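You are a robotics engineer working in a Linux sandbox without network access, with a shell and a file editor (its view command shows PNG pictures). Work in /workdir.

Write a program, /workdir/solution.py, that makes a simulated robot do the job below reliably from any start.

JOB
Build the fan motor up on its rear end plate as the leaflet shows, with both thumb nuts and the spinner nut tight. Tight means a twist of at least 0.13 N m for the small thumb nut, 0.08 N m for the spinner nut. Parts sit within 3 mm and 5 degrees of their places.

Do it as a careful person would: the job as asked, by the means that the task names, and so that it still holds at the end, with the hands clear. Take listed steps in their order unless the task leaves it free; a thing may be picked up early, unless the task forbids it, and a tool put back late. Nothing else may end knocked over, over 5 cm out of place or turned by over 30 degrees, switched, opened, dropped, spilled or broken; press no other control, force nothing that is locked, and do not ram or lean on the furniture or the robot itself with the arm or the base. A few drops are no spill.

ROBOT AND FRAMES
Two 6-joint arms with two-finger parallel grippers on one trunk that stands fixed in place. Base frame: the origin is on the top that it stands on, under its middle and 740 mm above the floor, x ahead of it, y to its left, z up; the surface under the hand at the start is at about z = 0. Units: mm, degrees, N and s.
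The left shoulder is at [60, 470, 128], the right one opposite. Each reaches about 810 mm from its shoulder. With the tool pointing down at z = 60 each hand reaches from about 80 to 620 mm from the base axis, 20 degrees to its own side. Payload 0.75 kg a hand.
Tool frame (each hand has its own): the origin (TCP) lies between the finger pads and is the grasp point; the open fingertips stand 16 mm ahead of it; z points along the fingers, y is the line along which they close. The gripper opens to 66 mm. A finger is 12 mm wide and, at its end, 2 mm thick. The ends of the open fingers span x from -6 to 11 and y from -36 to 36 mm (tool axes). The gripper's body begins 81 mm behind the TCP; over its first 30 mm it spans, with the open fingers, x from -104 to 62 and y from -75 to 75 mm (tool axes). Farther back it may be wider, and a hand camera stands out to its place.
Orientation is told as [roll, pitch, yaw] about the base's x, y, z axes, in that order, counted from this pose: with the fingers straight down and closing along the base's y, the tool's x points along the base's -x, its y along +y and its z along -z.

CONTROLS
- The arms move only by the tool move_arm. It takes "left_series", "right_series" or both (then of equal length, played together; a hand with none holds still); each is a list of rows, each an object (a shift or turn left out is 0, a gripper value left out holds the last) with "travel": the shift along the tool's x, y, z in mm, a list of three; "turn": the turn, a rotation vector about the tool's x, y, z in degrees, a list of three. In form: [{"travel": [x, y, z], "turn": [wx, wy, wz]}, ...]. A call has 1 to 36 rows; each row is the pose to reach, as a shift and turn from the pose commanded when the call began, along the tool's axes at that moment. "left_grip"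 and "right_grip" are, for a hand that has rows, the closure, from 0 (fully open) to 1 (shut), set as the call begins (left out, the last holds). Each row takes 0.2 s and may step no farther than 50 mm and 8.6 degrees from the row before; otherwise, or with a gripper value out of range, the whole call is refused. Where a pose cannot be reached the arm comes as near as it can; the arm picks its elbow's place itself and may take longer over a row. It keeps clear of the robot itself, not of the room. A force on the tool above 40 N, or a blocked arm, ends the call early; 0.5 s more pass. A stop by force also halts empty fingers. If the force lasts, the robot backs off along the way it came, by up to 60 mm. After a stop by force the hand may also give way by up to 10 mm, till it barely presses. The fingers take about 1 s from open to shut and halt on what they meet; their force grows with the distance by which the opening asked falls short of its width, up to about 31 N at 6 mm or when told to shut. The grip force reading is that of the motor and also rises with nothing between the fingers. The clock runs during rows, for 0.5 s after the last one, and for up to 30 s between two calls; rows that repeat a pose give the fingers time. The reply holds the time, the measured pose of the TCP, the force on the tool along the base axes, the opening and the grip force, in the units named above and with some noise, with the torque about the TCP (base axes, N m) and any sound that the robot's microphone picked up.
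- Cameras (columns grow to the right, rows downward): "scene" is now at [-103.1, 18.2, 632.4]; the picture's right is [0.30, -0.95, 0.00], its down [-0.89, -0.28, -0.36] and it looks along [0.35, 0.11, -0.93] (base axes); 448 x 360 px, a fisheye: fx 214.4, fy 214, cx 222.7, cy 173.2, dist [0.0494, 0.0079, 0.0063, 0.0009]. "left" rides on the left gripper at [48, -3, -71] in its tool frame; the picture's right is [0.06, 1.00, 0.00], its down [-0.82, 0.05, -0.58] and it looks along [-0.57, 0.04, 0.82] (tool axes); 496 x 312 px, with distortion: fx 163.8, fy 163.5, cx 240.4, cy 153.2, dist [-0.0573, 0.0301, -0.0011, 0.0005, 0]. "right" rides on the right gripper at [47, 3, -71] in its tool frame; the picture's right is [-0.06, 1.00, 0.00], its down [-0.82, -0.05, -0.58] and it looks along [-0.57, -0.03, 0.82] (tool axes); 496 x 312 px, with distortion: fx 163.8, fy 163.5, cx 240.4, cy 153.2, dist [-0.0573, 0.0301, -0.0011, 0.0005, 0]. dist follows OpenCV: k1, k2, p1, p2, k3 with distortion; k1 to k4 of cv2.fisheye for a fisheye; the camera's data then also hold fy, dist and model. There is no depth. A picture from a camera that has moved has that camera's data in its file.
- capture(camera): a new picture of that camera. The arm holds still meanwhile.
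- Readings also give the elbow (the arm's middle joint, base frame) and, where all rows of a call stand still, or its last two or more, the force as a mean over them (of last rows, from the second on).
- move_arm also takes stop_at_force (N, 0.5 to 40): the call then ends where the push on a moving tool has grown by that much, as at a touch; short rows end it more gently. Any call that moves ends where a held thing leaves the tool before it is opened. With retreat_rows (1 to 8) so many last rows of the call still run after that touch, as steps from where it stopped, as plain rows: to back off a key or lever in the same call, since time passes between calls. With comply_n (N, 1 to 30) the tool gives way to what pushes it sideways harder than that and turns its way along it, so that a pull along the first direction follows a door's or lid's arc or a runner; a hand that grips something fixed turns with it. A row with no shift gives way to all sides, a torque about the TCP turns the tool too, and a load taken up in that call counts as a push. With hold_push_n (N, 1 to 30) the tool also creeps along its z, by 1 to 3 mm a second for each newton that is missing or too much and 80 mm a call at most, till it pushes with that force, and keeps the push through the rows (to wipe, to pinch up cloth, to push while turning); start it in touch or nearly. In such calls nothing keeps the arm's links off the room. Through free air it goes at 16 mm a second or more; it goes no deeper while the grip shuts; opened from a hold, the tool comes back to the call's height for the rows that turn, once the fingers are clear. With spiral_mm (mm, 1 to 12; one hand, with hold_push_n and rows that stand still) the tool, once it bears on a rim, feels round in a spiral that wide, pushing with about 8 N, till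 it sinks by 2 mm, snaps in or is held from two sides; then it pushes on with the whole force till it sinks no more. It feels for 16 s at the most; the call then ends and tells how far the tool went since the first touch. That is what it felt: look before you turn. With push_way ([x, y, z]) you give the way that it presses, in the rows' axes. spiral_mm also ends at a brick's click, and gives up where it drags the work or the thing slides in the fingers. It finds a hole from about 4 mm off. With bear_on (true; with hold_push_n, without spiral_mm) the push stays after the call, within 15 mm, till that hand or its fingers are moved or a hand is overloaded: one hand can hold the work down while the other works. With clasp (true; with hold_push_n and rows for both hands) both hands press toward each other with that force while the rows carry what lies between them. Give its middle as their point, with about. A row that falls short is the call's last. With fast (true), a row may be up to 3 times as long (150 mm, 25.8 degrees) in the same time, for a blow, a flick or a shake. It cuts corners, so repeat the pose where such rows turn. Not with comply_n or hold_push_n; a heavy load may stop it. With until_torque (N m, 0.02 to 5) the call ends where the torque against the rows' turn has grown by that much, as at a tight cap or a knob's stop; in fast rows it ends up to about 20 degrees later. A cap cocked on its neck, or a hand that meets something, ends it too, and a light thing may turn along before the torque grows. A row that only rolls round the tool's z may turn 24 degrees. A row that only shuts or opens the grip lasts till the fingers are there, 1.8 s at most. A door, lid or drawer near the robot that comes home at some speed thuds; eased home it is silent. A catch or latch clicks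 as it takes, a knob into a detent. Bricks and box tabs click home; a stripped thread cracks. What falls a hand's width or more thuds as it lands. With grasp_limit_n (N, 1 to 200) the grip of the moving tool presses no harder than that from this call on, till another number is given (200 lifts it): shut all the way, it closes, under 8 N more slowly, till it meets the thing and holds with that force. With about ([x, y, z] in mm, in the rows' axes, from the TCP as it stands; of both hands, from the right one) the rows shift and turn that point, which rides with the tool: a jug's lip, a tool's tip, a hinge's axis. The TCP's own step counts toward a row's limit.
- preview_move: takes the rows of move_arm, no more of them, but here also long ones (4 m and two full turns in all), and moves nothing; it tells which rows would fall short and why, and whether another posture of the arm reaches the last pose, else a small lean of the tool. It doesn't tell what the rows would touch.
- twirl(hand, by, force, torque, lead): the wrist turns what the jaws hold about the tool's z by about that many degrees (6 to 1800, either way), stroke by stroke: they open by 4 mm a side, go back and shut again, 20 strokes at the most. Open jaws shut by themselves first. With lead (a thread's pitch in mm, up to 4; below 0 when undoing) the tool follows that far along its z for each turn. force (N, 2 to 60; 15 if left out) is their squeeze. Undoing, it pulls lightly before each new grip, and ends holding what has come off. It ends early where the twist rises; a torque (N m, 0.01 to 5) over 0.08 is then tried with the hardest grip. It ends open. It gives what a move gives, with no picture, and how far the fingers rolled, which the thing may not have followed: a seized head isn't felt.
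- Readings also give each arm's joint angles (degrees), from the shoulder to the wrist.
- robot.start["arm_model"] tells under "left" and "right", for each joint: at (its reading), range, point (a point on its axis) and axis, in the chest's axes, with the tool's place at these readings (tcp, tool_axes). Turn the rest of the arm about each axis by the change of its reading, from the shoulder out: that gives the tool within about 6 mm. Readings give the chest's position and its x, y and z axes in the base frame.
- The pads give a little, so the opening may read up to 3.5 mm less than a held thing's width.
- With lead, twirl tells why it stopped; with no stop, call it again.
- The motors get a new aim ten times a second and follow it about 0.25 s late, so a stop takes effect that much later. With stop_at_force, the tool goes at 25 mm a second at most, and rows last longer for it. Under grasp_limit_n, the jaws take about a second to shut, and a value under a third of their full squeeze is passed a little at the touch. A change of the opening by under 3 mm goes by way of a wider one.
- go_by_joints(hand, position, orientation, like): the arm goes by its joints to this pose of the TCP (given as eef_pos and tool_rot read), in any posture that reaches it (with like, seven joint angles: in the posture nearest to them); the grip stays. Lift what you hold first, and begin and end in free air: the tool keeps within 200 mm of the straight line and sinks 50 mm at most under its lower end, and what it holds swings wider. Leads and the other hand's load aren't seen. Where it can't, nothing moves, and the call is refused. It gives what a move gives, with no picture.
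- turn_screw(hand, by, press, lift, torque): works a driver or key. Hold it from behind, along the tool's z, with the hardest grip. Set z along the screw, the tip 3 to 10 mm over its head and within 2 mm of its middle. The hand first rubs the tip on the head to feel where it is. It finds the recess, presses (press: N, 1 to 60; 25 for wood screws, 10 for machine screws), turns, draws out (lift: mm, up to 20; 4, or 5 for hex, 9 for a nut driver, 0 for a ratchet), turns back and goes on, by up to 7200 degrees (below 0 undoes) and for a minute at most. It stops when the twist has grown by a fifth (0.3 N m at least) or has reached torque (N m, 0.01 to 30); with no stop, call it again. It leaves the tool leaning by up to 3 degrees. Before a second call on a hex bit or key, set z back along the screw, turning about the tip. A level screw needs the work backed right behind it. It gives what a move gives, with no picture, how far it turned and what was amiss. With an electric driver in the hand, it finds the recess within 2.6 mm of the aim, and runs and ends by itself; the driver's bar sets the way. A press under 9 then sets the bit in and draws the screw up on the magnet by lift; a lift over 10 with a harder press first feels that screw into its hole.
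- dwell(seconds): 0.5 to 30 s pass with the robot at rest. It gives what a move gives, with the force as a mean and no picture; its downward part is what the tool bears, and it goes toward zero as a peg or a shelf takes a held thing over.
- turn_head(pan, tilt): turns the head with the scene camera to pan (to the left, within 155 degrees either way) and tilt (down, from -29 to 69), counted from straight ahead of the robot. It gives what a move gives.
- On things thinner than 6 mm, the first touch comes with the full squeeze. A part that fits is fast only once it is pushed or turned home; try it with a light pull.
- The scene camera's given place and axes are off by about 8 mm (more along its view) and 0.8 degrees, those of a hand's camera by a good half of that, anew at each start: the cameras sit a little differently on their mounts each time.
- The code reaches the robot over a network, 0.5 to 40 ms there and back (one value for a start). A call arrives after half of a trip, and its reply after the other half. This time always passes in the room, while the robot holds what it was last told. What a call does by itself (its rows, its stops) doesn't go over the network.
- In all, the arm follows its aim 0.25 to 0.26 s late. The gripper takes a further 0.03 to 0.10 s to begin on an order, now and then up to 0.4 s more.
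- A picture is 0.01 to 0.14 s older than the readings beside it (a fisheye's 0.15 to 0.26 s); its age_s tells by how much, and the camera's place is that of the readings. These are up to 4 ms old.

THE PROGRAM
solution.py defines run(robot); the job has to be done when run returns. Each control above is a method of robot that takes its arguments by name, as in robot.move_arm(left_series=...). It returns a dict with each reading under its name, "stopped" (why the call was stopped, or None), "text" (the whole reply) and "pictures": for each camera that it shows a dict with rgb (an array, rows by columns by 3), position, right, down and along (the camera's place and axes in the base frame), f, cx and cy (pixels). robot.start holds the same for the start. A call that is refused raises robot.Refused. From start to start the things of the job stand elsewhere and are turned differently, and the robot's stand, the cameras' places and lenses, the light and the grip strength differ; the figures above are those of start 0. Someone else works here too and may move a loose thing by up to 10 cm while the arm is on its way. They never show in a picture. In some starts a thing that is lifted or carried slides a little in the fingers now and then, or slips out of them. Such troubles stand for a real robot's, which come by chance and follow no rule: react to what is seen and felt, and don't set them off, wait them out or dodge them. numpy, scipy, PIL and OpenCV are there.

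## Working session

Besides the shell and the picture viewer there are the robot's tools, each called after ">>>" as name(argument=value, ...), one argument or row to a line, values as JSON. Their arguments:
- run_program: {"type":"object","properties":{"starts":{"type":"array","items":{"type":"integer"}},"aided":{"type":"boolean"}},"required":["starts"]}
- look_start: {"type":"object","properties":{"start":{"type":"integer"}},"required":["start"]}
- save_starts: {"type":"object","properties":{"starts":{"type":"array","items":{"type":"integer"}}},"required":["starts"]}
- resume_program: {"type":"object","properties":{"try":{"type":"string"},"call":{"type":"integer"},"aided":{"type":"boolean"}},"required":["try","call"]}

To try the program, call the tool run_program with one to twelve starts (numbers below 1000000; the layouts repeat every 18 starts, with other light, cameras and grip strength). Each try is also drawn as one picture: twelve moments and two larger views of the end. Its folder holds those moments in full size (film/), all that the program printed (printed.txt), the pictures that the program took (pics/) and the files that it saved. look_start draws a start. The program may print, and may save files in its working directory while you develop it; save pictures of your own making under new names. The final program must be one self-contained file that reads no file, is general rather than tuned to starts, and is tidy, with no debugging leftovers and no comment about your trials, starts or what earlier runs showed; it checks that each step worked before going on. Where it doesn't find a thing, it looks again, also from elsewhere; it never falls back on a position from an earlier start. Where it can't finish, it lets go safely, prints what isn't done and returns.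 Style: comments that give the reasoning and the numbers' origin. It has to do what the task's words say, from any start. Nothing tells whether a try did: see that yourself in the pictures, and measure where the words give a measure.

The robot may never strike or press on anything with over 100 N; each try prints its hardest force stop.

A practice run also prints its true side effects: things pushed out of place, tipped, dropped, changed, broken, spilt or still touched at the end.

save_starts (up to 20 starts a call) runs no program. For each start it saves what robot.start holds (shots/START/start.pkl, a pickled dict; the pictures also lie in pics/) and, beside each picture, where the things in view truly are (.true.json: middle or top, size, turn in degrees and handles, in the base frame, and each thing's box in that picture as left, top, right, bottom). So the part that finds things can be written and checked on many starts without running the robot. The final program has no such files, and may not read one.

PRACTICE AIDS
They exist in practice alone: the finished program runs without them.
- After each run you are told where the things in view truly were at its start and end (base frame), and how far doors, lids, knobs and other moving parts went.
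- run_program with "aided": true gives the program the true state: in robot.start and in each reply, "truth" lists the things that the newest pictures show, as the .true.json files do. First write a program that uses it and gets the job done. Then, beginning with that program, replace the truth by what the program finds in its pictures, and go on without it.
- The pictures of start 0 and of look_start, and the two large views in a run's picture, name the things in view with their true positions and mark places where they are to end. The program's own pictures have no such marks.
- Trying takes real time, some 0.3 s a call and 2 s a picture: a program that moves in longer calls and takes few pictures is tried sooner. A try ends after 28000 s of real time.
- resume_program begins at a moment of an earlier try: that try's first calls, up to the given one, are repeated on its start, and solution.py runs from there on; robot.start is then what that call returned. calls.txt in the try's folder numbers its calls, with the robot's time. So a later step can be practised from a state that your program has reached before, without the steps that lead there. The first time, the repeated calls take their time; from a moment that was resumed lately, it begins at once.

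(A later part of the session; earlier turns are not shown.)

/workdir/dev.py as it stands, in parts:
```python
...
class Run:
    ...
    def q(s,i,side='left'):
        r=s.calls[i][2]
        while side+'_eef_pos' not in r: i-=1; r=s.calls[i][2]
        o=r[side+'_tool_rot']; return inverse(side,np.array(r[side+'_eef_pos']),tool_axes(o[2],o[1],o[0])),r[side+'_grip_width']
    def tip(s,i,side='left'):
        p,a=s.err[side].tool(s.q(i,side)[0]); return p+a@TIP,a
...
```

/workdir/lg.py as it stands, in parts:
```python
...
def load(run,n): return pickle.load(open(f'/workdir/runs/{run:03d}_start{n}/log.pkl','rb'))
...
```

```bash
cd /workdir && cat src/m_build.py src/n_run.py; cat dev.py lg.py mk.py exp/log.py
```

```text
# ------------------------------------------------------------------ building

PITCH = 0.8         # of both threads: the nuts sink by this much with each turn


@dataclass
class Screwing:
    """How a kind of nut is turned."""
    yaw: float      # the hand's at the start of a stroke, against the rear plate
    sweep: float    # of one stroke
    tips: float     # the fingertips above the nut's seat
    tight: float    # the job's twist (N m)
    aim: float      # that, with a margin for the readings' noise


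# At a stud the fingers meet the shaft beyond 30 degrees either way; on the shaft the wrist's range is the limit.
SCREWING = {NUT: Screwing(WORK_YAW + 30, 60, 8, 0.13, 0.20), SPINNER: Screwing(90, 288, 3.5, 0.08, 0.15)}


class Assembly(Handling):
    """Puts the parts on the rear end plate, one by one."""

    def __init__(self, robot):
        super().__init__(robot)
        self.done = []
        self.brought = False        # whether the part of the present step may be on the motor

    def mounting_axes(self, step):
        """The hand's axes with which a part can be put in its place: a list of choices for each way to hold it."""
        if step.kind.square:
            choices = [(0, 180), (-90, 90)]
        elif step.thread:
            choices = [[SCREWING[step.kind].yaw]]
        else:
            choices = [WORK_YAW + np.array([0, -12, 12])]
        return [[self.bench.built[0].axes @ tool_axes(yaw) for yaw in yaws] for yaws in choices]

    def mounting_room(self, step, axes, things):
        tip = self.bench.place_of(step).at(z=step.kind.grip)
        if not self.left.reaches(tip, axes):
            return -np.inf
        return min([40.0] + [clearance(tip, axes, FULL_OPENING, thing.cloud()) for thing in things])

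    def make_room(self, step):
        """Moves away the parts that would hinder a step, or that it would put out of the fingers' reach."""
        bench = self.bench
        for thing in list(bench.loose):
            # A front plate that does not lie flat on the table may hide other parts, or pin them down.
            if thing.kind is PLATE and (thing.tilt() > 1 or thing.position[2] > 4):
                self.shift(thing)
                self.survey(thing.position)
        place = bench.place_of(step)
        for thing in list(bench.loose):
            if thing.kind is not step.kind and np.linalg.norm((thing.position - place.position)[:2]) < 150:
                hinders = any(-np.inf < max(self.mounting_room(step, axes, [thing]) for axes in choices) < 5
                              for choices in self.mounting_axes(step))
                if not hinders and step.kind.large:
                    now, then = self.best_grasp(thing), self.best_grasp(thing, [place])
                    hinders = now is not None and now.room > 0 and (then is None or then.room < min(now.room - 1, 4)
                                                                    or now.direct > then.direct)
                if hinders:
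                    note("in the way", thing)  #dev
                    self.shift(thing)

    def fetch(self, kind):
        """Gets a part into the left hand, gripped from straight above."""
        thing = self.part(kind)
        for _ in range(3):
            grasp = self.best_grasp(thing)
            if grasp is None or grasp.direct:
                return self.pick(thing, grasp)
            thing = self.shift(thing)
        raise Trouble(f"the {kind.name} cannot be gripped from above")

    def sink(self, height, slack):
        """Lowers the held part to a height, feeling for the way where it sticks. Tells whether it got there."""
        arm = self.left
        for _ in range(2):
            if self.lower(arm, height, 3) < slack:
                return True
            note("stuck", arm.carried().position[2] - height, arm.reply["left_force"])  #dev
            arm.press(6, spiral_mm=3.5)
            note("spiral", arm.carried().position[2] - height, arm.reply["stopped"])  #dev
        return self.lower(arm, height, 3) < slack

    def insert(self, step, axes):
        """Brings the held part over its post and lowers it as far as it goes without turning."""
        arm, bench = self.left, self.bench
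        fixture, rotors = bench.built[0], [thing for thing in bench.built if thing.kind is ROTOR]
        entries = [fixture.at(*step.at, height) for height in step.entries]
        if rotors and step.at == CENTRE:
            # The shaft has play in its bearings, and leans.
            entries[0][:2] = rotors[0].at(z=ROTOR.height)[:2]
        self.travel(arm, *arm.pose_for(entries[0] + 14 * UP, axes))
        self.examine(arm)
        if step.kind.square:
            axes = fixture.axes @ about_z(180 * round((arm.carried().yaw() - fixture.yaw()) / 180)) @ arm.held.axes.T
        elif step.kind is ROTOR:
            axes = Rotation.align_vectors(UP, axes @ arm.held.axes[:, 2])[0].as_matrix() @ axes
        # Fingertips that reach below a part's foot land first.
        rest = fixture.at(z=step.seat + step.thread + max(0, -step.kind.grip))[2]
        for _ in range(3):
            for entry, following in zip(entries, entries[1:] + [None]):
                off = arm.settle(*arm.pose_for(entry + 4 * UP, axes))
                note("over", off)  #dev
                if not (self.sink(rest, 2.5) if following is None else self.sink(following[2] + 20, 10)):
                    break
                if following is None:
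                    note("at seat", arm.carried().position - bench.place_of(step).position, arm.look() and "")  #dev
                    return
                arm.ease()
            arm.ease()
            arm.go(arm.pose_for(entries[0] + 14 * UP, axes), step=8, rest=2)
            self.examine(arm)
        raise Trouble(f"the {step.kind.name} would not go into its place")

    def mount(self, step):
        """Puts the held part on the motor and lets it go."""
        arm, bench = self.left, self.bench
        choices = [axes for each in self.mounting_axes(step) for axes in each
                   if not step.kind.square or abs((bench.built[0].axes.T @ axes @ arm.held.axes.T)[0, 0]) > 0.7]
        axes = max(choices, key=lambda axes: min(self.mounting_room(step, axes, bench.loose), 8))
        self.insert(step, axes)
        if step.thread:
            arm.roll(SCREWING[step.kind].sweep, hold_push_n=3)
            note("started", arm.carried().position - bench.place_of(step).position, arm.look() and "")  #dev
        arm.ease()
        if step.kind is SPINNER:
            # It would topple off if let go before the thread has it, so it is tried with a light pull.
            height = arm.tip[2]
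            arm.go((arm.tip + 8 * UP, arm.axes), step=3, rest=2)
            note("pull", arm.tip[2] - height, arm.reply["left_force"], arm.look() and "")  #dev
            if arm.tip[2] - height > 4.5:
                raise Trouble("the spinner nut's thread did not take")
        self.release(arm, 7 if step.thread else 11)

    # Screwing

    def block_impeller(self):
        """Puts the right hand's shut fingers between two blades, and returns the poses of their way back."""
        arm, impeller = self.right, self.bench.built[-1]
        gap = -75 + wrap(blade_gap(self.left.look(), impeller) + 75, 72)
        # Nearly level and with its camera up, the hand keeps below the left one and above the table.
        axes = about_z(np.clip(gap, -90, -55)) @ tool_axes(0, 70)
        tip = impeller.at(z=-3) + 46 * about_z(gap)[:, 0]
        way = [(np.array([330.0, -200, 200]), tool_axes(-80)), (tip - 50 * axes[:, 2], axes)]
        self.out.add(arm)
        arm.go(*way, opening=0, rest=2)
        note("blocker", gap, arm.look() and arm.q)  #dev
        arm.go((tip, axes), step=10, rest=2)
        note("blocked", arm.tip - tip, arm.look() and arm.reply["right_force"])  #dev
        return way[::-1]

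    def regrip(self, step, axes):
        """Opens the fingers round a nut and turns them back, to the start of a stroke."""
        arm = self.left
        tip = self.bench.place_of(step).at(z=SCREWING[step.kind].tips) + axes @ OFF_AXIS
        arm.roll_to(axes, wait=2, opening=step.kind.width + 7)
        if arm.tip[2] > tip[2] + 15:
            arm.settle(tip + 22 * UP, axes, 1.2)
        if np.linalg.norm((arm.tip - tip) / [1.5, 1.5, 2.5]) > 1:
            note("resettle", arm.tip - tip, quiet=True)  #dev
            arm.settle(tip, axes, 1.0, rise=5)

    def tighten(self, how):
        """Turns a nut in small steps till the twist is as aimed at, or the stroke is over. Returns the twist."""
        arm = self.left
        # With open fingers the reading is the wrist's own friction.
        idle = [arm.roll(1.2) for _ in range(7)][1:]
        arm.rest(1, opening=0)
        twists = []
        while len(twists) < 4 or (np.mean(twists[-3:]) < how.aim and 3 * len(twists) < min(how.sweep, 130) - 10):
            twists.append(arm.roll(3) - np.mean(idle))
            if len(twists) % 3 == 1: arm.look()  #dev
        note("tighten", np.round(idle, 2), np.round(twists, 2), arm.opening, arm.reply["left_grip_force"], arm.look() and "")  #dev
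        note("again", [arm.roll(0.01) for _ in range(4)])  #dev
        return np.mean(twists[-4:])

    def screw(self, step):
        """Turns a nut down its thread, stroke by stroke, and makes it tight."""
        arm, how, width = self.left, SCREWING[step.kind], step.kind.width
        axes, readings, rounds = self.mounting_axes(step)[0][0], [], 0
        for stroke in range(int(1.5 * 360 * step.thread / PITCH / how.sweep) + 20):
            self.regrip(step, axes)
            # A light push through the first turn makes the thread take.
            push = {"hold_push_n": 3} if stroke * how.sweep < 280 else {}
            readings.append(arm.roll(how.sweep, pace=12, wait=2, opening=width - 8, until_torque=0.08, **push))
            note("stroke", stroke, readings[-1], arm.opening, arm.tip - self.bench.place_of(step).position, arm.reply["stopped"], (step.kind is SPINNER or stroke % 6 == 0) and arm.look() and step.kind is SPINNER and self.right.look() and "", quiet=True)  #dev
            bites = arm.reply["stopped"] or readings[-1] > np.median(readings) + 0.08
            if abs(arm.opening - width) > 3:
                raise Trouble(f"the {step.kind.name} is not between the fingers")
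            if push:
                arm.ease()
            if bites:
                self.regrip(step, axes)
                twist = self.tighten(how)
                rounds += twist > how.tight - 0.04
                # Where the pads slip before the aim is reached, more rounds give no more.
                if twist > (how.tight + how.aim) / 2 or rounds == 3:
                    self.regrip(step, axes)
                    return twist
        raise Trouble(f"the {step.kind.name} does not get tight")

    def fasten(self, step):
        way_back = []
        try:
            if step.kind is SPINNER:
                way_back = self.block_impeller()
            twist = self.screw(step)
            print(f"The {step.kind.name} took a twist of {twist:.2f} N m.")
        finally:
            self.left.rest(3, opening=step.kind.width + 7)
            if way_back:
                self.right.go(*way_back)
                self.park(self.right)

    # Checking

    def look_at(self, step):
        """A picture of a step's place from above, between the open fingers."""
        arm, fixture = self.left, self.bench.built[0]
        above = fixture.at(*step.at, max(115, step.entries[0] + 12 + step.kind.height * (step.kind is SPINNER)))
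        if np.linalg.norm((arm.tip - above)[:2]) < 8:
            arm.go((np.r_[arm.tip[:2], above[2]], arm.axes), step=20)
        else:
            self.travel(arm, above, self.mounting_axes(step)[0][0])
        arm.rest(3, opening=FULL_OPENING)
        return arm.look()

    def is_on(self, step, view):
        bench, place = self.bench, self.bench.place_of(step)
        seen, score = search(place, [view], 2.5, others=bench.built, heights=np.arange(0, step.thread + 1))
        seen, share = fit(seen, [view], [1, 1, 0.5, 1, 1, 1], bench.built)
        note("inspect", step.kind.name, seen.position - place.position, seen.tilt(), score, share, colour_misfit(seen, [view]))  #dev
        return score > 0.3

    def measure_shaft(self, view):
        for rotor in (thing for thing in self.bench.built if thing.kind is ROTOR):
            others = [other for other in self.bench.built if other is not rotor]
            leans = [(x, y, 0) for x in np.arange(-2, 2.1, 0.5) for y in np.arange(-2, 2.1, 0.5)]
            leaning = search(Thing(ROTOR, rotor.position), [view], 0, leans, others)[0]
            rotor.axes = fit(leaning, [view], [0, 0, 0, 1, 1, 0], others, reaches=(2, 1.5, 1))[0].axes
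            note("shaft", rotor.at(z=127) - self.bench.built[0].position)  #dev

    def attempt(self, step):
        """One go at a step. After a trouble it goes on from where the part has got to."""
        if self.recover() or not self.brought or not self.is_on(step, self.look_at(step)):
            self.brought = False
            self.make_room(step)
            self.fetch(step.kind)
            self.brought = True
            self.mount(step)
        if step.thread:
            self.fasten(step)
        view = self.look_at(step)
        if not self.is_on(step, view):
            self.unsure = self.bench.built[0].position
            raise Trouble(f"the {step.kind.name} is not in its place")
        self.bench.built.append(self.bench.place_of(step))
        self.bench.wanted.remove(step.kind)
        self.measure_shaft(view)

    def build(self):
        self.first_survey()
        for step in STEPS:
            note("STEP", step.kind.name)  #dev
            self.brought = False
            for _ in range(6):
                try:
                    self.attempt(step)
                    break
                except Trouble as trouble:
                    print(f"Trying again, as {trouble}.")
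                    note("TROUBLE", str(trouble), self.left.look() and "")  #dev
            else:
                raise Trouble(f"the {step.kind.name} could not be fitted")
            self.done.append(step)

    def leave(self):
        """Lets go of anything held, on the table if it can, and takes both hands away."""
        for arm in (self.left, self.right):
            try:
                if arm.held is not None:
                    self.set_down(arm)
            except Trouble:
                arm.rest(4, opening=FULL_OPENING)
                arm.held = None
            if arm in self.out:
                self.park(arm)


def run(robot):
    robot = Logged(robot)  #dev
    job = Assembly(robot)
    try:
        job.build()
    except (Trouble, robot.Refused) as trouble:
        print(f"Stopped, as {trouble}. Not done:", ", ".join(step.kind.name for step in STEPS if step not in job.done))
        note("GAVE UP", str(trouble))  #dev
    except Exception: note("CRASH", traceback.format_exc()); print(traceback.format_exc()[-600:])  #dev
    try:
        job.leave()
    except (Trouble, robot.Refused) as trouble:
        print(f"The hands could not be taken clear, as {trouble}.")
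    finally: note("END", len(job.done)); robot.close()  #dev
import glob,pickle,json,sys,time
for _f in sorted(glob.glob('/workdir/src/*.py')): exec(compile(open(_f).read(),_f,'exec'))
from tools import truth,start,plot,sheet
np.set_printoptions(precision=2,suppress=True,linewidth=200)
def oldviews(files,errors):
    V=[]
    for f in files:
        for l in pickle.load(open(f,'rb')):
            s=l.get('side','left')
            if l['pic'] and s!='scene':
                r=l['r']; o=r[s+'_tool_rot']; v=View(l['pic'],errors[s],inverse(s,np.array(r[s+'_eef_pos']),tool_axes(o[2],o[1],o[0])),r[s+'_grip_width']); v.tag=l['tag']; V.append(v)
    return V
def level(v,centre,z,half,res=0.25):
    g=np.arange(-half,half,res); P=np.stack(np.broadcast_arrays(centre[0]-g[:,None],centre[1]-g[None,:],z),-1)
    return sample(v.rgb,v.project(P),cv2.INTER_CUBIC)
def draw(v,pts,k=5,box=None,gamma=.75):
    uv=v.project(pts) if pts.shape[-1]==3 else pts
    if box is None:
        c=(uv.min(0)+uv.max(0))/2; h=max((uv.max(0)-uv.min(0)).max()/2+8,15); box=(c[0]-h,c[1]-h,2*h,2*h); k=k/(2*h) if k>20 else k
    M=np.array([[k,0,-box[0]*k],[0,k,-box[1]*k]],float)
    im=cv2.warpAffine((255*(v.rgb/255.)**gamma).astype(np.uint8),M,(int(round(box[2]*k)),int(round(box[3]*k))),flags=cv2.INTER_CUBIC)
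    for p in (uv-box[:2])*k: cv2.circle(im,tuple(int(x) for x in np.round(p*8)),7,(0,255,0),-1,cv2.LINE_AA,3)
    return im
def newlog(path,errors=None):
    if errors is None:
        E=pickle.load(open('/workdir/exp/err1.pkl','rb')); errors={s:Errors(s,E[s]) for s in E}
    out=[]
    for e in pickle.load(open(path,'rb')):
        if len(e)==5: v=View(e[1],errors[e[2]],e[3],e[4]); v.tag=e[0]; v.fit=None; out.append(v)
        elif e[0]=='fit': out[-1].fit=e[1]
    return out
def crop(v,p,h,size=400,pts=None):
    c=v.project(np.array([p],float))[0]; d=np.linalg.norm(v.position-p); r=h*164/d*1.15
    return cv2.resize(draw(v,np.zeros((0,2)) if pts is None else pts,size/(2*r),(c[0]-r,c[1]-r,2*r,2*r)),(size,size))
STARTS=[0,1,2,4,6,9,10,12,13,14,16,17]
COUNT={k:{BEARING:2,SLEEVE:4,WASHER:2,NUT:2}.get(k,1) for k in KINDS}
def survey(n):
    E,pts=pickle.load(open(f'/workdir/exp/cal{n}.pkl','rb')); err={s:Errors(s,E[s]) for s in E}
    return newlog(f'/workdir/runs/017_start{n}/log.pkl',err),err,pts
KIND={"motor bearing":BEARING,"stud sleeve":SLEEVE,"wound stator":STATOR,"motor rotor":ROTOR,"shaft spacer":SPACER,"front end plate":PLATE,"fibre washer":WASHER,"small thumb nut":NUT,"drive collar":COLLAR,"fan impeller":IMPELLER,"spinner nut":SPINNER}
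EXTRA={0:[('spinner',197,-98)],4:[('sleeve',341,278)],6:[('nut',159,-141)],9:[('washer',458,283),('washer',421,282)],10:[('sleeve',288,350),('washer',381,343),('washer',347,333)],12:[('bearing',96,210),('bearing',74,162),('sleeve',512,305),('spacer',169,288)],13:[('sleeve',168,-87),('spacer',89,233),('nut',137,34)],17:[('washer',371,300),('nut',109,41)],1:[('spinner',113,-5)]}
def parts(n): return [(KIND[t['name']],*t['centre'][:2]) for t in truth(n) if t['name'] in KIND]+[(globals()[k.upper()],x,y) for k,x,y in EXTRA.get(n,[])]
from lg import load,truths,near,SHORT
from PIL import Image
BY={k.name:k for k in KINDS}
def th(p): return Thing(BY[p[1]],p[2],p[3])
class Run:
    def __init__(s,run,n):
        s.L=load(run,n); s.dir=f'/workdir/runs/{run:03d}_start{n}'; s.notes=s.L['notes']; s.calls=s.L['calls']; s.n=n
        s.pics=dict(zip([i for i,c in enumerate(s.calls) if c[0]=='capture'],sorted([f for f in glob.glob(s.dir+'/pics/*.png') if '/000_' not in f],key=lambda f:int(f.split('/')[-1].split('_')[0]))))
        s.err={k:Errors(k,v) for k,v in [a for t,c,a in s.notes if t=='errors'][0][0]}
        s.fix=th([a for t,c,a in s.notes if t=='fixture'][-1][0]); s.true=np.array([min((260,310),key=lambda x:abs(x-s.fix.position[0])),round((s.fix.position[1]-30)/50)*50+30,30.])
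    def q(s,i,side='left'):
        r=s.calls[i][2]
        while side+'_eef_pos' not in r: i-=1; r=s.calls[i][2]
        o=r[side+'_tool_rot']; return inverse(side,np.array(r[side+'_eef_pos']),tool_axes(o[2],o[1],o[0])),r[side+'_grip_width']
    def tip(s,i,side='left'):
        p,a=s.err[side].tool(s.q(i,side)[0]); return p+a@TIP,a
    def view(s,i):
        side=s.calls[i][1]['camera']; f=s.pics[i][:-4]; p=json.load(open(f+'.json')); p['rgb']=np.array(Image.open(f+'.png').convert('RGB'))
        return View(p,s.err[side],*s.q(i,side))
    def steps(s):
        out=[]
        for t,c,a in s.notes:
            if t=='STEP': out.append([])
            if out: out[-1].append((t,c,a))
        return out
def label(im,text): cv2.putText(im,text,(4,16),0,.5,(255,255,0),1,cv2.LINE_AA); return im
import pickle, numpy as np
np.set_printoptions(precision=2,suppress=True,linewidth=220)
def load(run,n): return pickle.load(open(f'/workdir/runs/{run:03d}_start{n}/log.pkl','rb'))
SHORT={"motor bearing":'bearing',"stud sleeve":'sleeve',"wound stator":'stator',"motor rotor":'rotor',"shaft spacer":'spacer',"front end plate":'plate',"fibre washer":'washer',"small thumb nut":'nut',"drive collar":'collar',"fan impeller":'impeller',"spinner nut":'spinner'}
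def truths(L,i):
    return [t for t in (L['calls'][i][2].get('truth') or []) if t['name'] in SHORT]
def fixture(L):
    f=[a for t,c,a in L['notes'] if t=='fixture'][-1][0][2]; return np.round(f/10)*10
def near(L,i,r=45):
    f=fixture(L)
    return ' '.join('%s(%.0f,%.0f,%.0f%s)'%(SHORT[t['name']],*(np.array(t['centre'])-f),' t%.0f'%t['tilt'] if t.get('tilt',0)>1.5 else '') for t in sorted(truths(L,i),key=lambda t:t['centre'][2]) if np.linalg.norm((np.array(t['centre'])-f)[:2])<r and t['centre'][2]>15)
import sys,glob
# usage: mk.py [--final] extra.py ...  -> solution.py = src/* + extras
s=''.join(open(f).read() for f in sorted(glob.glob('/workdir/src/*.py')))
if '--final' in sys.argv: s=''.join(l for l in s.splitlines(True) if not l.rstrip().endswith('#dev'))
else:
    for f in ['/workdir/exp/log.py']+sys.argv[1:]: s+='\n\n'+open(f).read()
open('/workdir/solution.py','w').write(s); compile(s,'solution.py','exec')
import pickle, traceback, time
np.set_printoptions(precision=2, suppress=True, linewidth=400)
LOG = {"calls": [], "notes": []}
NOW = [0]
TEXT = open("log.txt", "w")


class Logged:
    """Counts the calls and keeps their readings."""
    def __init__(self, robot):
        self.robot, self.start, self.Refused = robot, robot.start, robot.Refused
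        self.keep("start", {}, robot.start)

    def keep(self, name, args, reply):
        r = {k: v for k, v in reply.items() if k not in ("pictures", "text", "arm_model")}
        NOW[0] = reply.get("time", NOW[0])
        lines = [l for l in reply.get("text", "").split("\n") if not l.startswith(("left_", "right_", "chest", "head", "time", "left joints", "right joints", "stops so"))]
        LOG["calls"].append((name, {k: v for k, v in args.items() if not k.endswith("series")}, r, lines))
        if name == "move_arm" and any(l.strip() for l in lines) and not reply.get("stopped"):
            note("said", " | ".join(lines)[:200], quiet=not any(w in reply["text"] for w in ("sound", "heard", "crack", "thud", "click")))

    def __getattr__(self, name):
        def call(**args):
            reply = getattr(self.robot, name)(**args)
            self.keep(name, args, reply)
            return reply
        return call

    def close(self):
        pickle.dump(LOG, open("log.pkl", "wb")); TEXT.flush()


def plain(x):
    if isinstance(x, Thing): return ("thing", x.kind.name, x.position.copy(), x.axes.copy())
    if isinstance(x, dict): return [(plain(k), plain(v)) for k, v in x.items()]
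    if isinstance(x, (list, tuple)): return [plain(v) for v in x]
    return x.copy() if isinstance(x, np.ndarray) else x if isinstance(x, (str, int, float, bool, np.number, np.bool_, type(None))) else str(x)


def shown(x):
    if isinstance(x, Thing): return "%s(%.1f %.1f %.1f%s%s)" % (x.kind.name.split()[-1] if x.kind is not SPINNER else "spinner", *x.position, " y%.0f" % x.yaw() if x.kind.square or x.kind is FIXTURE else "", " t%.1f" % min(x.tilt(), 180 - x.tilt()) if 0.5 < x.tilt() < 179.5 else "")
    if isinstance(x, dict): return " ".join(shown(k) + ":" + shown(v) for k, v in x.items())
    if isinstance(x, (list, tuple)): return "[" + " ".join(map(shown, x)) + "]"
    if isinstance(x, (float, np.floating)): return "%.2f" % x
    return str(x)


def note(tag, *args, quiet=False):
    call, now = len(LOG["calls"]) - 1, NOW[0]
    LOG["notes"].append((tag, call, plain(args)))
    print("%s%d %.0fs %s" % ("." * quiet, call, now, tag), *map(shown, args), file=TEXT, flush=True)
```

```bash
cd /workdir && cat t9.py && ls runs/023_start0 && grep -n "STEP\|tighten\|TROUBLE\|started\|pull\|blocke" runs/023_start0/log.txt | tail -60 | cut -c1-330
```

```text
from lg import *
import sys
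run=int(sys.argv[1])
# per insertion: true offset of the part at the moment "held" before "over", vs. outcome
for n in map(int,sys.argv[2:]):
    L=load(run,n); step=None; out=[]
    for tag,call,a in L['notes']:
        if tag=='STEP':
            if out: print(n,' '.join(out))
            step=a[0]; out=['%d %-8s'%(call,step.split()[-1] if 'spinner' not in step else 'spinner')]
        elif tag=='over': out.append('o%.1f'%np.hypot(*a[0][:2]))
        elif tag=='stuck': out.append('STUCK%.0f'%a[0])
        elif tag=='spiral': out.append('sp%.0f'%a[0])
        elif tag=='at seat': out.append('seat(%.1f,%.1f,%.1f)'%tuple(a[0]))
        elif tag=='inspect': out.append('[%.2f %.2f c%.1f]'%tuple(a[3:6]))
        elif tag=='TROUBLE': out.append('!'+a[0][:28].replace(' ','_'))
    print(n,' '.join(out))
calls.txt
film
film.png
log.pkl
log.txt
pics
printed.txt
solution.py
44:90 155s STEP bearing
76:160 279s STEP sleeve
88:183 315s STEP sleeve
101:206 352s STEP stator
119:241 416s TROUBLE the stator is not held right 
148:295 530s STEP rotor
172:350 627s STEP red spacer
186:374 668s STEP bearing
206:401 739s STEP sleeve
219:427 778s STEP sleeve
232:452 819s STEP front end plate
252:484 892s TROUBLE the left hand fell short of its pose 
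308:563 1107s STEP washer
326:587 1156s STEP washer
344:616 1216s STEP thumb nut
355:633 1241s started [ 0.66 -0.85  5.12] 
392:750 1450s tighten [0.05 0.09 0.06 0.05 0.08 0.06] [0.06 0.05 0.08 0.02 0.12 0.11 0.12 0.12 0.08 0.14 0.1  0.12 0.12 0.12 0.11 0.14 0.08] 16.00 30.90 
397:791 1488s tighten [0.03 0.06 0.1  0.04 0.04 0.05] [0.02 0.03 0.11 0.05 0.03 0.07 0.07 0.04 0.05 0.08 0.11 0.09 0.04 0.09 0.05 0.03 0.06] 15.70 31.00 
403:837 1537s tighten [0.08 0.06 0.05 0.08 0.04 0.1 ] [0.07 0.05 0.06 0.07 0.04 0.06 0.07 0.01 0.07 0.01 0.05 0.07 0.02 0.05 0.14 0.1  0.06] 15.90 31.20 
406:877 1570s tighten [0.06 0.05 0.07 0.08 0.05 0.08] [0.11 0.05 0.06 0.1  0.12 0.08 0.11 0.04 0.04 0.05 0.04 0.02 0.04 0.06 0.08 0.04 0.04] 15.80 30.20 
412:921 1613s tighten [0.05 0.06 0.09 0.11 0.07 0.09] [0.1  0.09 0.08 0.05 0.04 0.07 0.05 0.08 0.05 0.05 0.05 0.08 0.05 0.07 0.08 0.08 0.05] 16.10 31.00 
416:961 1650s tighten [0.09 0.08 0.05 0.08 0.07 0.04] [0.09 0.06 0.09 0.12 0.1  0.1  0.11 0.09 0.11 0.12 0.08 0.08 0.08 0.09 0.07 0.08 0.1 ] 15.60 30.90 
420:1002 1686s tighten [0.03 0.06 0.06 0.06 0.05 0.09] [0.1  0.12 0.09 0.13 0.08 0.11 0.11 0.12 0.1  0.09 0.07 0.09 0.1  0.12 0.09 0.09 0.05] 16.00 30.20 
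425:1043 1722s tighten [0.06 0.06 0.08 0.08 0.06 0.06] [0.09 0.05 0.07 0.04 0.1  0.11 0.1  0.05 0.09 0.05 0.07 0.08 0.11 0.06 0.08 0.07 0.05] 15.80 31.10 
432:1092 1777s tighten [0.08 0.05 0.09 0.05 0.12 0.08] [0.08 0.04 0.09 0.02 0.05 0.05 0.06 0.06 0.05 0.03 0.02 0.01 0.   0.02 0.02 0.01 0.03] 15.80 31.10 
437:1135 1819s tighten [0.1  0.05 0.08 0.04 0.06 0.06] [0.06 0.04 0.08 0.04 0.04 0.04 0.06 0.06 0.08 0.06 0.11 0.04 0.06 0.08 0.04 0.05 0.11] 15.80 31.10 
443:1180 1863s tighten [0.07 0.07 0.05 0.08 0.07 0.1 ] [ 0.07  0.06  0.09  0.08  0.06  0.09  0.14  0.03 -0.02  0.01  0.1   0.07  0.06  0.1   0.12  0.07  0.06] 15.90 31.20 
447:1221 1899s tighten [0.1  0.04 0.08 0.07 0.08 0.1 ] [0.03 0.05 0.07 0.06 0.03 0.1  0.07 0.04 0.05 0.08 0.03 0.07 0.08 0.06 0.07 0.02 0.09] 15.80 31.20 
454:1267 1947s tighten [0.03 0.09 0.03 0.07 0.04 0.08] [0.09 0.08 0.07 0.1  0.08 0.09 0.12 0.13 0.17 0.1  0.12 0.14 0.16 0.11 0.18 0.01 0.11] 15.40 30.90 
460:1310 1990s tighten [0.08 0.06 0.04 0.11 0.07 0.05] [0.05 0.06 0.06 0.08 0.12 0.12 0.15 0.13 0.16 0.17 0.11 0.1  0.12 0.09 0.06 0.07 0.1 ] 15.70 30.90 
463:1350 2022s tighten [0.05 0.08 0.06 0.06 0.09 0.09] [0.11 0.14 0.12 0.11 0.17 0.13 0.16 0.16 0.2  0.19 0.13 0.12 0.15 0.11 0.2  0.09 0.24] 15.30 30.80 
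467:1359 2032s STEP thumb nut
478:1377 2059s started [ 0.56 -0.55  5.31] 
504:1467 2205s tighten [0.05 0.07 0.06 0.09 0.09 0.04] [0.07 0.11 0.09 0.11 0.17 0.09 0.05 0.02 0.06 0.07 0.07 0.07 0.06 0.05 0.02 0.08 0.04] 15.80 30.90 
510:1511 2248s tighten [0.06 0.07 0.07 0.06 0.04 0.13] [0.12 0.1  0.12 0.14 0.1  0.14 0.12 0.13 0.18 0.12 0.1  0.05 0.15 0.09 0.09 0.09 0.09] 15.50 31.10 
516:1556 2293s tighten [0.07 0.07 0.1  0.06 0.09 0.02] [0.11 0.12 0.15 0.14 0.13 0.13 0.16 0.14 0.14 0.12 0.13 0.1  0.11 0.12 0.11 0.15 0.11] 15.80 31.10 
520:1598 2331s tighten [0.08 0.07 0.07 0.07 0.02 0.1 ] [0.1  0.16 0.13 0.14 0.15 0.18 0.14 0.14 0.15 0.13 0.11 0.16 0.11 0.1  0.09 0.11 0.13] 15.60 30.80 
526:1642 2375s tighten [0.1  0.06 0.08 0.1  0.08 0.08] [0.07 0.11 0.1  0.14 0.18 0.12 0.18 0.14 0.1  0.12 0.1  0.11 0.07 0.06 0.11 0.13 0.13] 15.80 30.90 
531:1653 2389s STEP blue collar
548:1683 2454s STEP impeller
575:1731 2541s STEP spinner nut
586:1755 2582s started [-0.18 -0.    4.71] 
587:1758 2584s pull 0.34 [-3.40 2.90 -17.40] 
588:1763 2592s blocker -49.65 [37.75 42.29 69.19 67.97 80.48 71.59]
589:1765 2594s blocked [-0.68  1.1  -0.1 ] [-5.50 -5.60 0.60]
604:1866 2750s tighten [0.06 0.04 0.08 0.11 0.06 0.08] [0.05 0.05 0.04 0.06 0.07 0.09 0.08 0.09 0.08 0.11 0.06 0.09 0.07 0.07 0.07 0.09 0.08 0.08 0.09 0.11 0.1  0.1  0.09 0.13 0.11 0.1  0.1  0.14 0.09 0.11 0.13 0.16 0.16 0.17] 22.60 31.10 
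```

```bash
cd /workdir && cat runs/023_start0/printed.txt | cut -c1-400 | head -70
```

```text
Trying again, as the stator is not held right.
Trying again, as the left hand fell short of its pose.
The thumb nut took a twist of 0.16 N m.
The thumb nut took a twist of 0.10 N m.
The spinner nut took a twist of 0.15 N m.
```

```bash
cd /workdir && python - <<'E'
from lg import *
L=load(23,0)
import json
for i in (633,1350,1358,1866,len(L['calls'])-1):
    print(i,L['calls'][i][0],L['calls'][i][3])
    for t in L['calls'][i][2].get('truth') or []:
        if 'nut' in t['name'] or 'washer' in t['name']: print('   ',t)
print([ (k,v) for k,v in L['calls'][1350][2].items() if k!='truth'])
E
sed -n 344,392p runs/023_start0/log.txt | cut -c1-200; ls runs | tail -30
```

```text
633 capture ['taken']
    {'name': 'fibre washer', 'centre': [287.0, 103.0, 94.0], 'size': [15.0, 15.0, 2.0], 'yaw': 132.0, 'tilt': 3, 'foot_top_z': [93.0, 96.0]}
    {'name': 'fibre washer', 'centre': [333.0, 57.0, 94.0], 'size': [15.0, 15.0, 2.0], 'yaw': -180.0, 'tilt': 3, 'foot_top_z': [92.0, 95.0]}
    {'name': 'small thumb nut', 'centre': [333.0, 57.0, 102.0], 'size': [17.0, 17.0, 14.0], 'yaw': -115.0, 'tilt': 0, 'foot_top_z': [95.0, 109.0]}
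    {'name': 'spinner nut', 'centre': [197.0, -98.0, 12.0], 'size': [24.0, 24.0, 23.0], 'yaw': -109.0, 'tilt': 0, 'foot_top_z': [0.0, 23.0]}
1350 capture ['taken']
    {'name': 'small thumb nut', 'centre': [333.0, 57.0, 96.0], 'size': [17.0, 17.0, 14.0], 'yaw': -56.0, 'tilt': 0, 'foot_top_z': [89.0, 103.0]}
    {'name': 'spinner nut', 'centre': [197.0, -98.0, 12.0], 'size': [24.0, 24.0, 23.0], 'yaw': -109.0, 'tilt': 0, 'foot_top_z': [0.0, 23.0]}
1358 move_arm []
    {'name': 'small thumb nut', 'centre': [333.0, 57.0, 96.0], 'size': [17.0, 17.0, 14.0], 'yaw': -56.0, 'tilt': 0, 'foot_top_z': [89.0, 103.0]}
    {'name': 'spinner nut', 'centre': [197.0, -98.0, 12.0], 'size': [24.0, 24.0, 23.0], 'yaw': -109.0, 'tilt': 0, 'foot_top_z': [0.0, 23.0]}
1866 capture ['taken']
    {'name': 'fibre washer', 'centre': [415.0, -40.0, 1.0], 'size': [15.0, 15.0, 2.0], 'yaw': -37.0, 'tilt': 180, 'foot_top_z': [0.0, 3.0]}
    {'name': 'spinner nut', 'centre': [311.0, 81.0, 153.0], 'size': [24.0, 24.0, 23.0], 'yaw': 5.0, 'tilt': 1, 'foot_top_z': [141.0, 164.0]}
1882 move_arm []
    {'name': 'fibre washer', 'centre': [320.0, 2.0, 1.0], 'size': [15.0, 15.0, 2.0], 'yaw': 116.0, 'tilt': 0, 'foot_top_z': [0.0, 3.0]}
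    {'name': 'fibre washer', 'centre': [415.0, -40.0, 1.0], 'size': [15.0, 15.0, 2.0], 'yaw': -37.0, 'tilt': 180, 'foot_top_z': [0.0, 3.0]}
    {'name': 'small thumb nut', 'centre': [333.0, 57.0, 96.0], 'size': [17.0, 17.0, 14.0], 'yaw': -52.0, 'tilt': 0, 'foot_top_z': [89.0, 103.0]}
    {'name': 'small thumb nut', 'centre': [287.0, 103.0, 100.0], 'size': [17.0, 17.0, 14.0], 'yaw': 129.0, 'tilt': 0, 'foot_top_z': [93.0, 107.0]}
    {'name': 'spinner nut', 'centre': [311.0, 81.0, 153.0], 'size': [24.0, 24.0, 23.0], 'yaw': 6.0, 'tilt': 1, 'foot_top_z': [141.0, 164.0]}
[('stopped', None), ('taken', '')]
616 1216s STEP thumb nut
616 1216s pick nut(241.0 222.1 0.0) left yaw -105 lean 0 room 22.9 merit 8.7 open 32
.618 1221s watch []
.620 1223s watch []
620 1223s seen nut(240.8 222.3 -0.2) [-0.22  0.26 -0.15] 0.63 0.73 1.39
624 1228s shut [ 0.16  1.26 -0.21] 16.00 31.50
626 1230s held nut(-3.8 0.0 5.8) [0.23 0.16 0.02] 0.74 16.00
628 1235s held nut(-3.6 0.2 5.8 t0.6) [0.18 0.01 0.08] 0.52 16.00
629 1237s over [ 0.27 -0.23  0.43]
.630 1239s press -1.09
631 1239s at seat [0.7  0.04 5.21] 
633 1241s started [ 0.66 -0.85  5.12] 
.636 1244s resettle [-3.03  1.66  3.43]
.641 1254s stroke 0 0.11 15.80 [-0.32  2.67  6.98] None False
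.643 1257s resettle [-2.48  1.96  0.73]
.647 1266s stroke 1 0.10 15.60 [-0.28  2.03  6.47] None False
.649 1270s resettle [-1.89  0.54 -1.38]
.654 1281s stroke 2 0.07 16.20 [-0.54  2.38  7.86] None False
.656 1284s resettle [-2.82  2.14  0.23]
.659 1292s stroke 3 0.08 15.70 [-0.55  2.9   7.68] None False
.661 1294s resettle [-3.44  2.    1.64]
.666 1306s stroke 4 0.05 15.60 [-0.24  1.82  8.77] None False
.668 1308s resettle [-2.21  1.6   3.23]
.672 1318s stroke 5 0.11 16.10 [-0.35  2.84  9.38] None False
.675 1322s stroke 6 0.11 15.80 [-0.5   2.97  8.08] None False
.676 1324s resettle [-1.47 -0.15 -0.61]
.680 1334s stroke 7 0.08 15.80 [-0.69  3.24  5.69] None False
.681 1336s resettle [-1.38  0.29 -2.71]
.683 1341s stroke 8 0.05 15.90 [-0.57  2.86  6.98] None False
.684 1343s resettle [-1.38 -0.17 -1.41]
.686 1349s stroke 9 0.07 16.00 [-0.16  2.04  8.58] None False
.688 1354s stroke 10 0.07 15.90 [-0.33  2.83  7.09] None False
.689 1357s resettle [-1.08 -0.21 -2.01]
.691 1362s stroke 11 0.11 15.90 [-0.34  2.27  6.98] None False
.692 1364s resettle [-2.19  1.74 -2.51]
.695 1370s stroke 12 0.09 15.80 [-0.34  1.94  7.87] None False
.696 1372s resettle [-1.28 -1.06 -0.61]
.699 1379s stroke 13 0.09 16.30 [-0.42  2.68  7.88] None False
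.701 1385s stroke 14 0.07 15.90 [-0.48  2.87  6.67] None False
.703 1390s stroke 15 0.10 15.90 [-0.45  3.01  6.18] None False
.704 1392s resettle [-1.89  1.05 -2.41]
.706 1398s stroke 16 0.07 15.90 [-0.24  2.24  6.67] None False
.708 1403s stroke 17 0.09 15.90 [-0.38  2.73  5.48] None False
.709 1405s resettle [-0.85 -0.01 -2.72]
.712 1411s stroke 18 0.05 16.10 [-0.44  2.6   7.28] None False
.714 1417s stroke 19 0.11 15.80 [-0.59  2.93  6.98] None False
.716 1423s stroke 20 0.21 15.70 [-0.29  2.6   6.28] None False
.717 1425s resettle [-1.99  1.23 -1.7 ]
750 1450s tighten [0.05 0.09 0.06 0.05 0.08 0.06] [0.06 0.05 0.08 0.02 0.12 0.11 0.12 0.12 0.08 0.14 0.1  0.12 0.12 0.12 0.11 0.14 0.08] 16.00 30.90 
017_start6
017_start9
018_start1
019_start1
020_start1
021_start0
021_start1
021_start10
021_start12
021_start13
021_start14
021_start16
021_start17
021_start2
021_start4
021_start6
021_start9
022_start1
023_start0
023_start11
023_start14
023_start15
023_start16
023_start2
023_start3
023_start5
023_start6
023_start7
023_start8
023_start9
```

View /workdir/runs/023_start0/film.png

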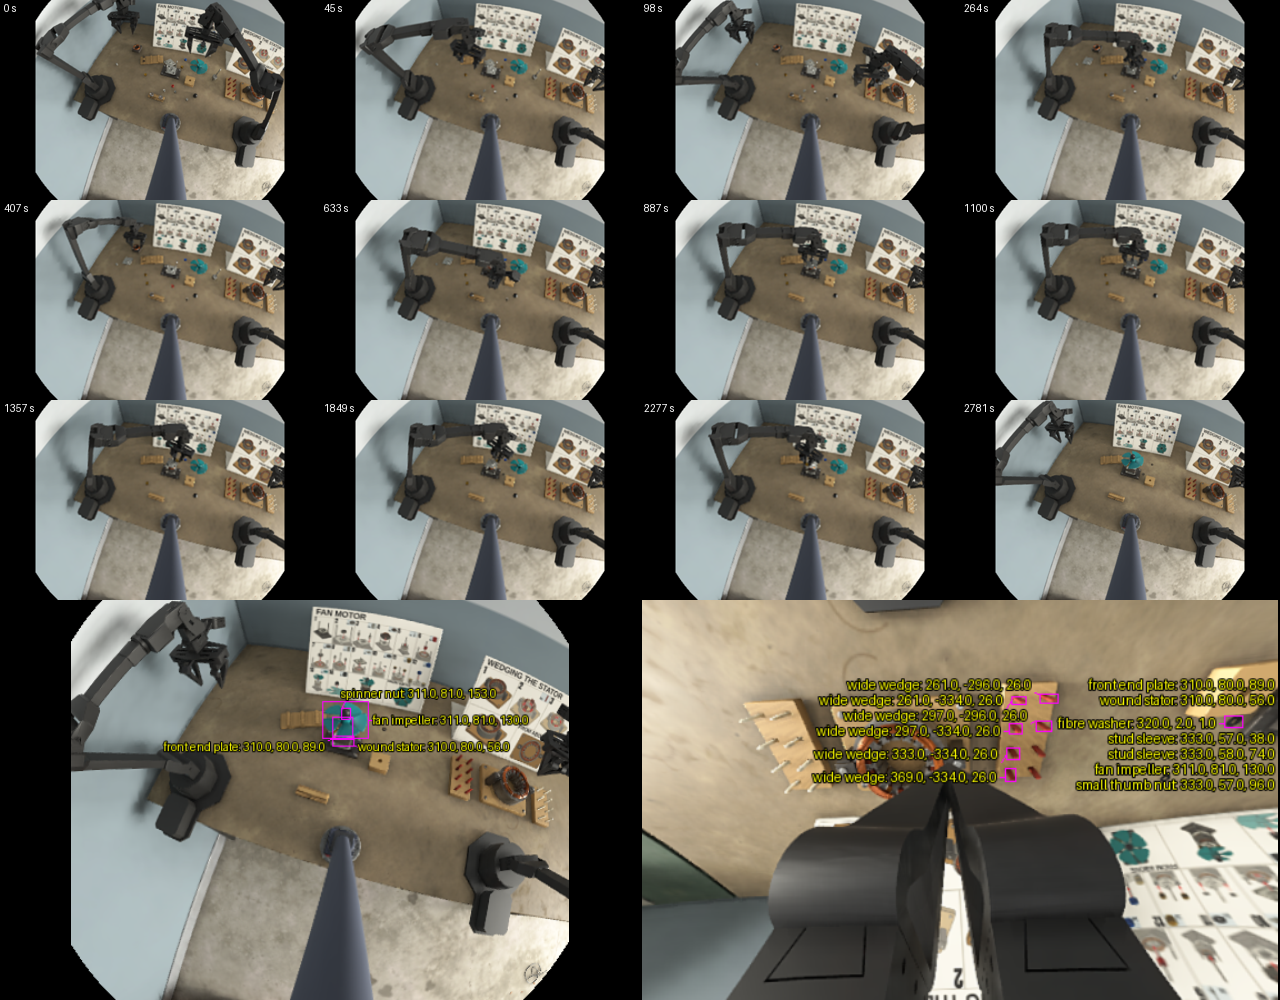

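```bash
cd /workdir && cat > t15.py <<'E'
from dev import *
run,n=int(sys.argv[1]),int(sys.argv[2]); a,b=int(sys.argv[3]),int(sys.argv[4]); name=sys.argv[5] if len(sys.argv)>5 else 'small thumb nut'
R=Run(run,n); last=None
for i in range(a,b):
    c=R.calls[i]
    if c[0]!='move_arm': continue
    r=c[2]; tip,ax=R.tip(i)
    ts=[t for t in r.get('truth') or [] if t['name']==name and np.linalg.norm(np.array(t['centre'])[:2]-tip[:2])<15]
    t=ts[0] if ts else None
    print(i,'q5 %.1f'%R.q(i)[0][5],'w %.1f'%r['left_grip_width'],'M',r['left_moment'],'F',r['left_force'],'tip',(tip-R.true).round(1),t and (t['centre'][2],t['yaw'],t['tilt']),(r['stopped'] or '')[:30])
E
python t15.py 23 0 1305 1359
```

```text
1305 q5 -11.4 w 15.8 M [-0.16, -0.03, 0.16] F [-1.0, 1.6, 0.5] tip [ 21.8 -21.1  66.7] (96.0, -56.0, 0) 
1306 q5 -14.3 w 15.5 M [0.11, 0.0, 0.13] F [0.9, -4.0, 3.1] tip [ 21.9 -21.4  66.7] (96.0, -56.0, 0) 
1307 q5 -17.6 w 15.7 M [-0.18, 0.04, 0.14] F [-1.2, 1.8, 0.1] tip [ 22.1 -21.3  66.7] (96.0, -56.0, 0) 
1309 q5 -20.3 w 15.7 M [0.11, 0.05, 0.17] F [2.0, -4.1, 3.1] tip [ 22.3 -21.6  66.7] (96.0, -56.0, 0) 
1311 q5 -20.4 w 15.7 M [0.05, 0.12, 0.11] F [1.2, -3.8, 2.3] tip [ 22.3 -21.6  66.7] (96.0, -56.0, 0) 
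1312 q5 -20.4 w 15.7 M [0.07, 0.12, 0.1] F [2.2, -3.0, 2.0] tip [ 22.3 -21.6  66.7] (96.0, -56.0, 0) 
1313 q5 -20.5 w 15.7 M [-0.15, 0.02, 0.11] F [-1.1, 1.8, -0.1] tip [ 22.3 -21.6  66.7] (96.0, -56.0, 0) 
1314 q5 -20.4 w 15.7 M [-0.18, -0.01, 0.08] F [-1.4, 2.6, -0.7] tip [ 22.3 -21.6  66.7] (96.0, -56.0, 0) 
1315 q5 36.7 w 23.8 M [0.0, -0.03, -0.08] F [-0.4, -0.6, 0.0] tip [ 19.6 -23.3  66.6] (96.0, -56.0, 0) 
1316 q5 12.1 w 15.9 M [-0.05, 0.06, -0.09] F [-0.8, 1.4, 1.1] tip [ 20.7 -21.7  66.5] (96.0, -53.0, 0) stopped in row 6 (left hand): 
1318 q5 38.1 w 23.8 M [0.02, 0.04, -0.01] F [-0.4, 0.4, 0.1] tip [ 19.8 -22.4  66.4] (96.0, -53.0, 0) 
1319 q5 37.5 w 23.8 M [0.04, 0.08, 0.08] F [-0.6, -0.9, -0.6] tip [ 19.9 -22.5  66.4] (96.0, -53.0, 0) 
1320 q5 36.4 w 23.8 M [0.02, 0.07, 0.05] F [1.0, -0.9, 1.9] tip [ 20.1 -22.7  66.4] (96.0, -53.0, 0) 
1321 q5 35.4 w 23.8 M [0.04, 0.11, 0.08] F [0.9, -0.6, 0.3] tip [ 20.3 -22.8  66.4] (96.0, -53.0, 0) 
1322 q5 34.2 w 23.8 M [0.02, 0.12, 0.06] F [2.9, -4.7, 2.0] tip [ 20.5 -22.9  66.1] (96.0, -53.0, 0) 
1323 q5 32.7 w 23.8 M [-0.07, 0.0, 0.06] F [-1.8, 2.6, -1.0] tip [ 20.1 -21.7  65.8] (96.0, -53.0, 0) 
1324 q5 31.7 w 23.8 M [-0.01, 0.05, 0.09] F [-0.4, -0.8, -0.8] tip [ 20.1 -21.7  65.8] (96.0, -53.0, 0) 
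1325 q5 30.6 w 23.8 M [-0.01, -0.01, 0.09] F [0.1, 0.2, 0.5] tip [ 20.1 -21.6  65.8] (96.0, -53.0, 0) 
1326 q5 30.1 w 15.7 M [0.01, -0.17, 0.08] F [-1.5, 2.6, 0.1] tip [ 19.6 -21.9  65.8] (96.0, -53.0, 0) 
1327 q5 27.5 w 15.7 M [-0.05, -0.03, 0.18] F [-0.7, 1.0, 0.3] tip [ 19.7 -21.8  65.8] (96.0, -56.0, 0) 
1329 q5 24.7 w 15.7 M [-0.02, 0.0, 0.21] F [-0.2, 0.7, 0.0] tip [ 19.8 -21.7  65.8] (96.0, -56.0, 0) 
1330 q5 21.3 w 15.7 M [0.06, -0.02, 0.19] F [-1.2, 0.1, 0.4] tip [ 20.  -21.6  65.8] (96.0, -56.0, 0) 
1331 q5 18.6 w 16.0 M [-0.01, 0.0, 0.18] F [-0.5, 1.0, 0.5] tip [ 20.1 -21.5  65.8] (96.0, -56.0, 0) 
1333 q5 15.5 w 15.9 M [-0.09, 0.01, 0.24] F [-0.4, 0.8, -0.1] tip [ 20.1 -21.2  65.9] (96.0, -56.0, 0) 
1334 q5 12.7 w 15.9 M [-0.08, -0.09, 0.2] F [-2.0, 3.8, 0.2] tip [ 20.  -20.8  65.9] (96.0, -56.0, 0) 
1335 q5 9.6 w 15.9 M [-0.08, 0.0, 0.23] F [-2.8, 4.1, -0.9] tip [ 19.8 -20.4  66. ] (96.0, -56.0, 0) 
1337 q5 6.5 w 15.9 M [0.13, 0.01, 0.23] F [0.8, -2.2, 2.7] tip [ 19.6 -20.   65.9] (96.0, -56.0, 0) 
1338 q5 3.4 w 16.0 M [0.09, -0.04, 0.27] F [-0.5, -0.4, 2.7] tip [ 19.5 -19.5  65.9] (96.0, -56.0, 0) 
1339 q5 0.6 w 16.0 M [-0.02, 0.0, 0.26] F [-2.0, 2.3, 2.2] tip [ 19.6 -19.2  65.9] (96.0, -56.0, 0) 
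1341 q5 -2.5 w 16.0 M [0.0, -0.11, 0.2] F [-3.7, 3.6, 0.2] tip [ 19.6 -18.7  65.9] (96.0, -56.0, 0) 
1342 q5 -5.7 w 15.8 M [-0.03, -0.08, 0.19] F [-2.7, 1.9, 0.6] tip [ 19.5 -18.2  65.7] (96.0, -56.0, 0) 
1343 q5 -8.4 w 15.7 M [-0.08, -0.01, 0.22] F [-5.3, 7.1, 0.0] tip [ 19.5 -17.7  65.8] (96.0, -56.0, 0) 
1345 q5 -11.6 w 15.7 M [0.17, 0.15, 0.18] F [-1.0, 0.6, 5.2] tip [ 19.8 -17.1  65.8] (96.0, -56.0, 0) 
1346 q5 -14.4 w 15.6 M [0.03, -0.09, 0.27] F [-3.0, 4.9, 3.2] tip [ 20.  -16.7  65.8] (96.0, -56.0, 0) 
1347 q5 -17.5 w 15.4 M [0.0, -0.15, 0.16] F [-4.5, 6.2, 1.3] tip [ 20.1 -16.1  66. ] (96.0, -56.0, 0) 
1349 q5 -20.2 w 15.3 M [0.05, -0.15, 0.31] F [-5.0, 7.5, 2.5] tip [ 20.4 -15.7  66. ] (96.0, -56.0, 0) 
1351 q5 -20.3 w 15.3 M [0.02, -0.08, 0.24] F [-4.7, 8.0, 1.8] tip [ 20.4 -15.7  66. ] (96.0, -56.0, 0) 
1352 q5 -20.4 w 15.3 M [0.02, -0.17, 0.2] F [-4.8, 7.4, 1.0] tip [ 20.4 -15.6  66. ] (96.0, -56.0, 0) 
1353 q5 -20.4 w 15.3 M [0.05, -0.08, 0.21] F [-6.0, 7.9, 1.3] tip [ 20.4 -15.6  66. ] (96.0, -56.0, 0) 
1354 q5 -20.5 w 15.3 M [0.01, -0.12, 0.19] F [-4.9, 8.2, 2.2] tip [ 20.4 -15.6  66. ] (96.0, -56.0, 0) 
1355 q5 36.4 w 23.3 M [0.05, 0.02, -0.08] F [-0.2, -0.1, -0.3] tip [ 20.  -22.1  65.9] (96.0, -56.0, 0) 
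1356 q5 36.4 w 23.3 M [-0.05, 0.01, -0.06] F [-0.4, 0.1, 0.3] tip [ 20.1 -22.   66. ] (96.0, -56.0, 0) 
1357 q5 36.7 w 23.3 M [-0.08, 0.02, 0.01] F [0.0, 0.8, -2.4] tip [ 19.5 -21.2 112.2] (96.0, -56.0, 0) 
1358 q5 36.7 w 65.8 M [0.04, -0.07, -0.03] F [-0.4, 1.0, -2.5] tip [ 19.9 -20.7 114.3] (96.0, -56.0, 0) 
```

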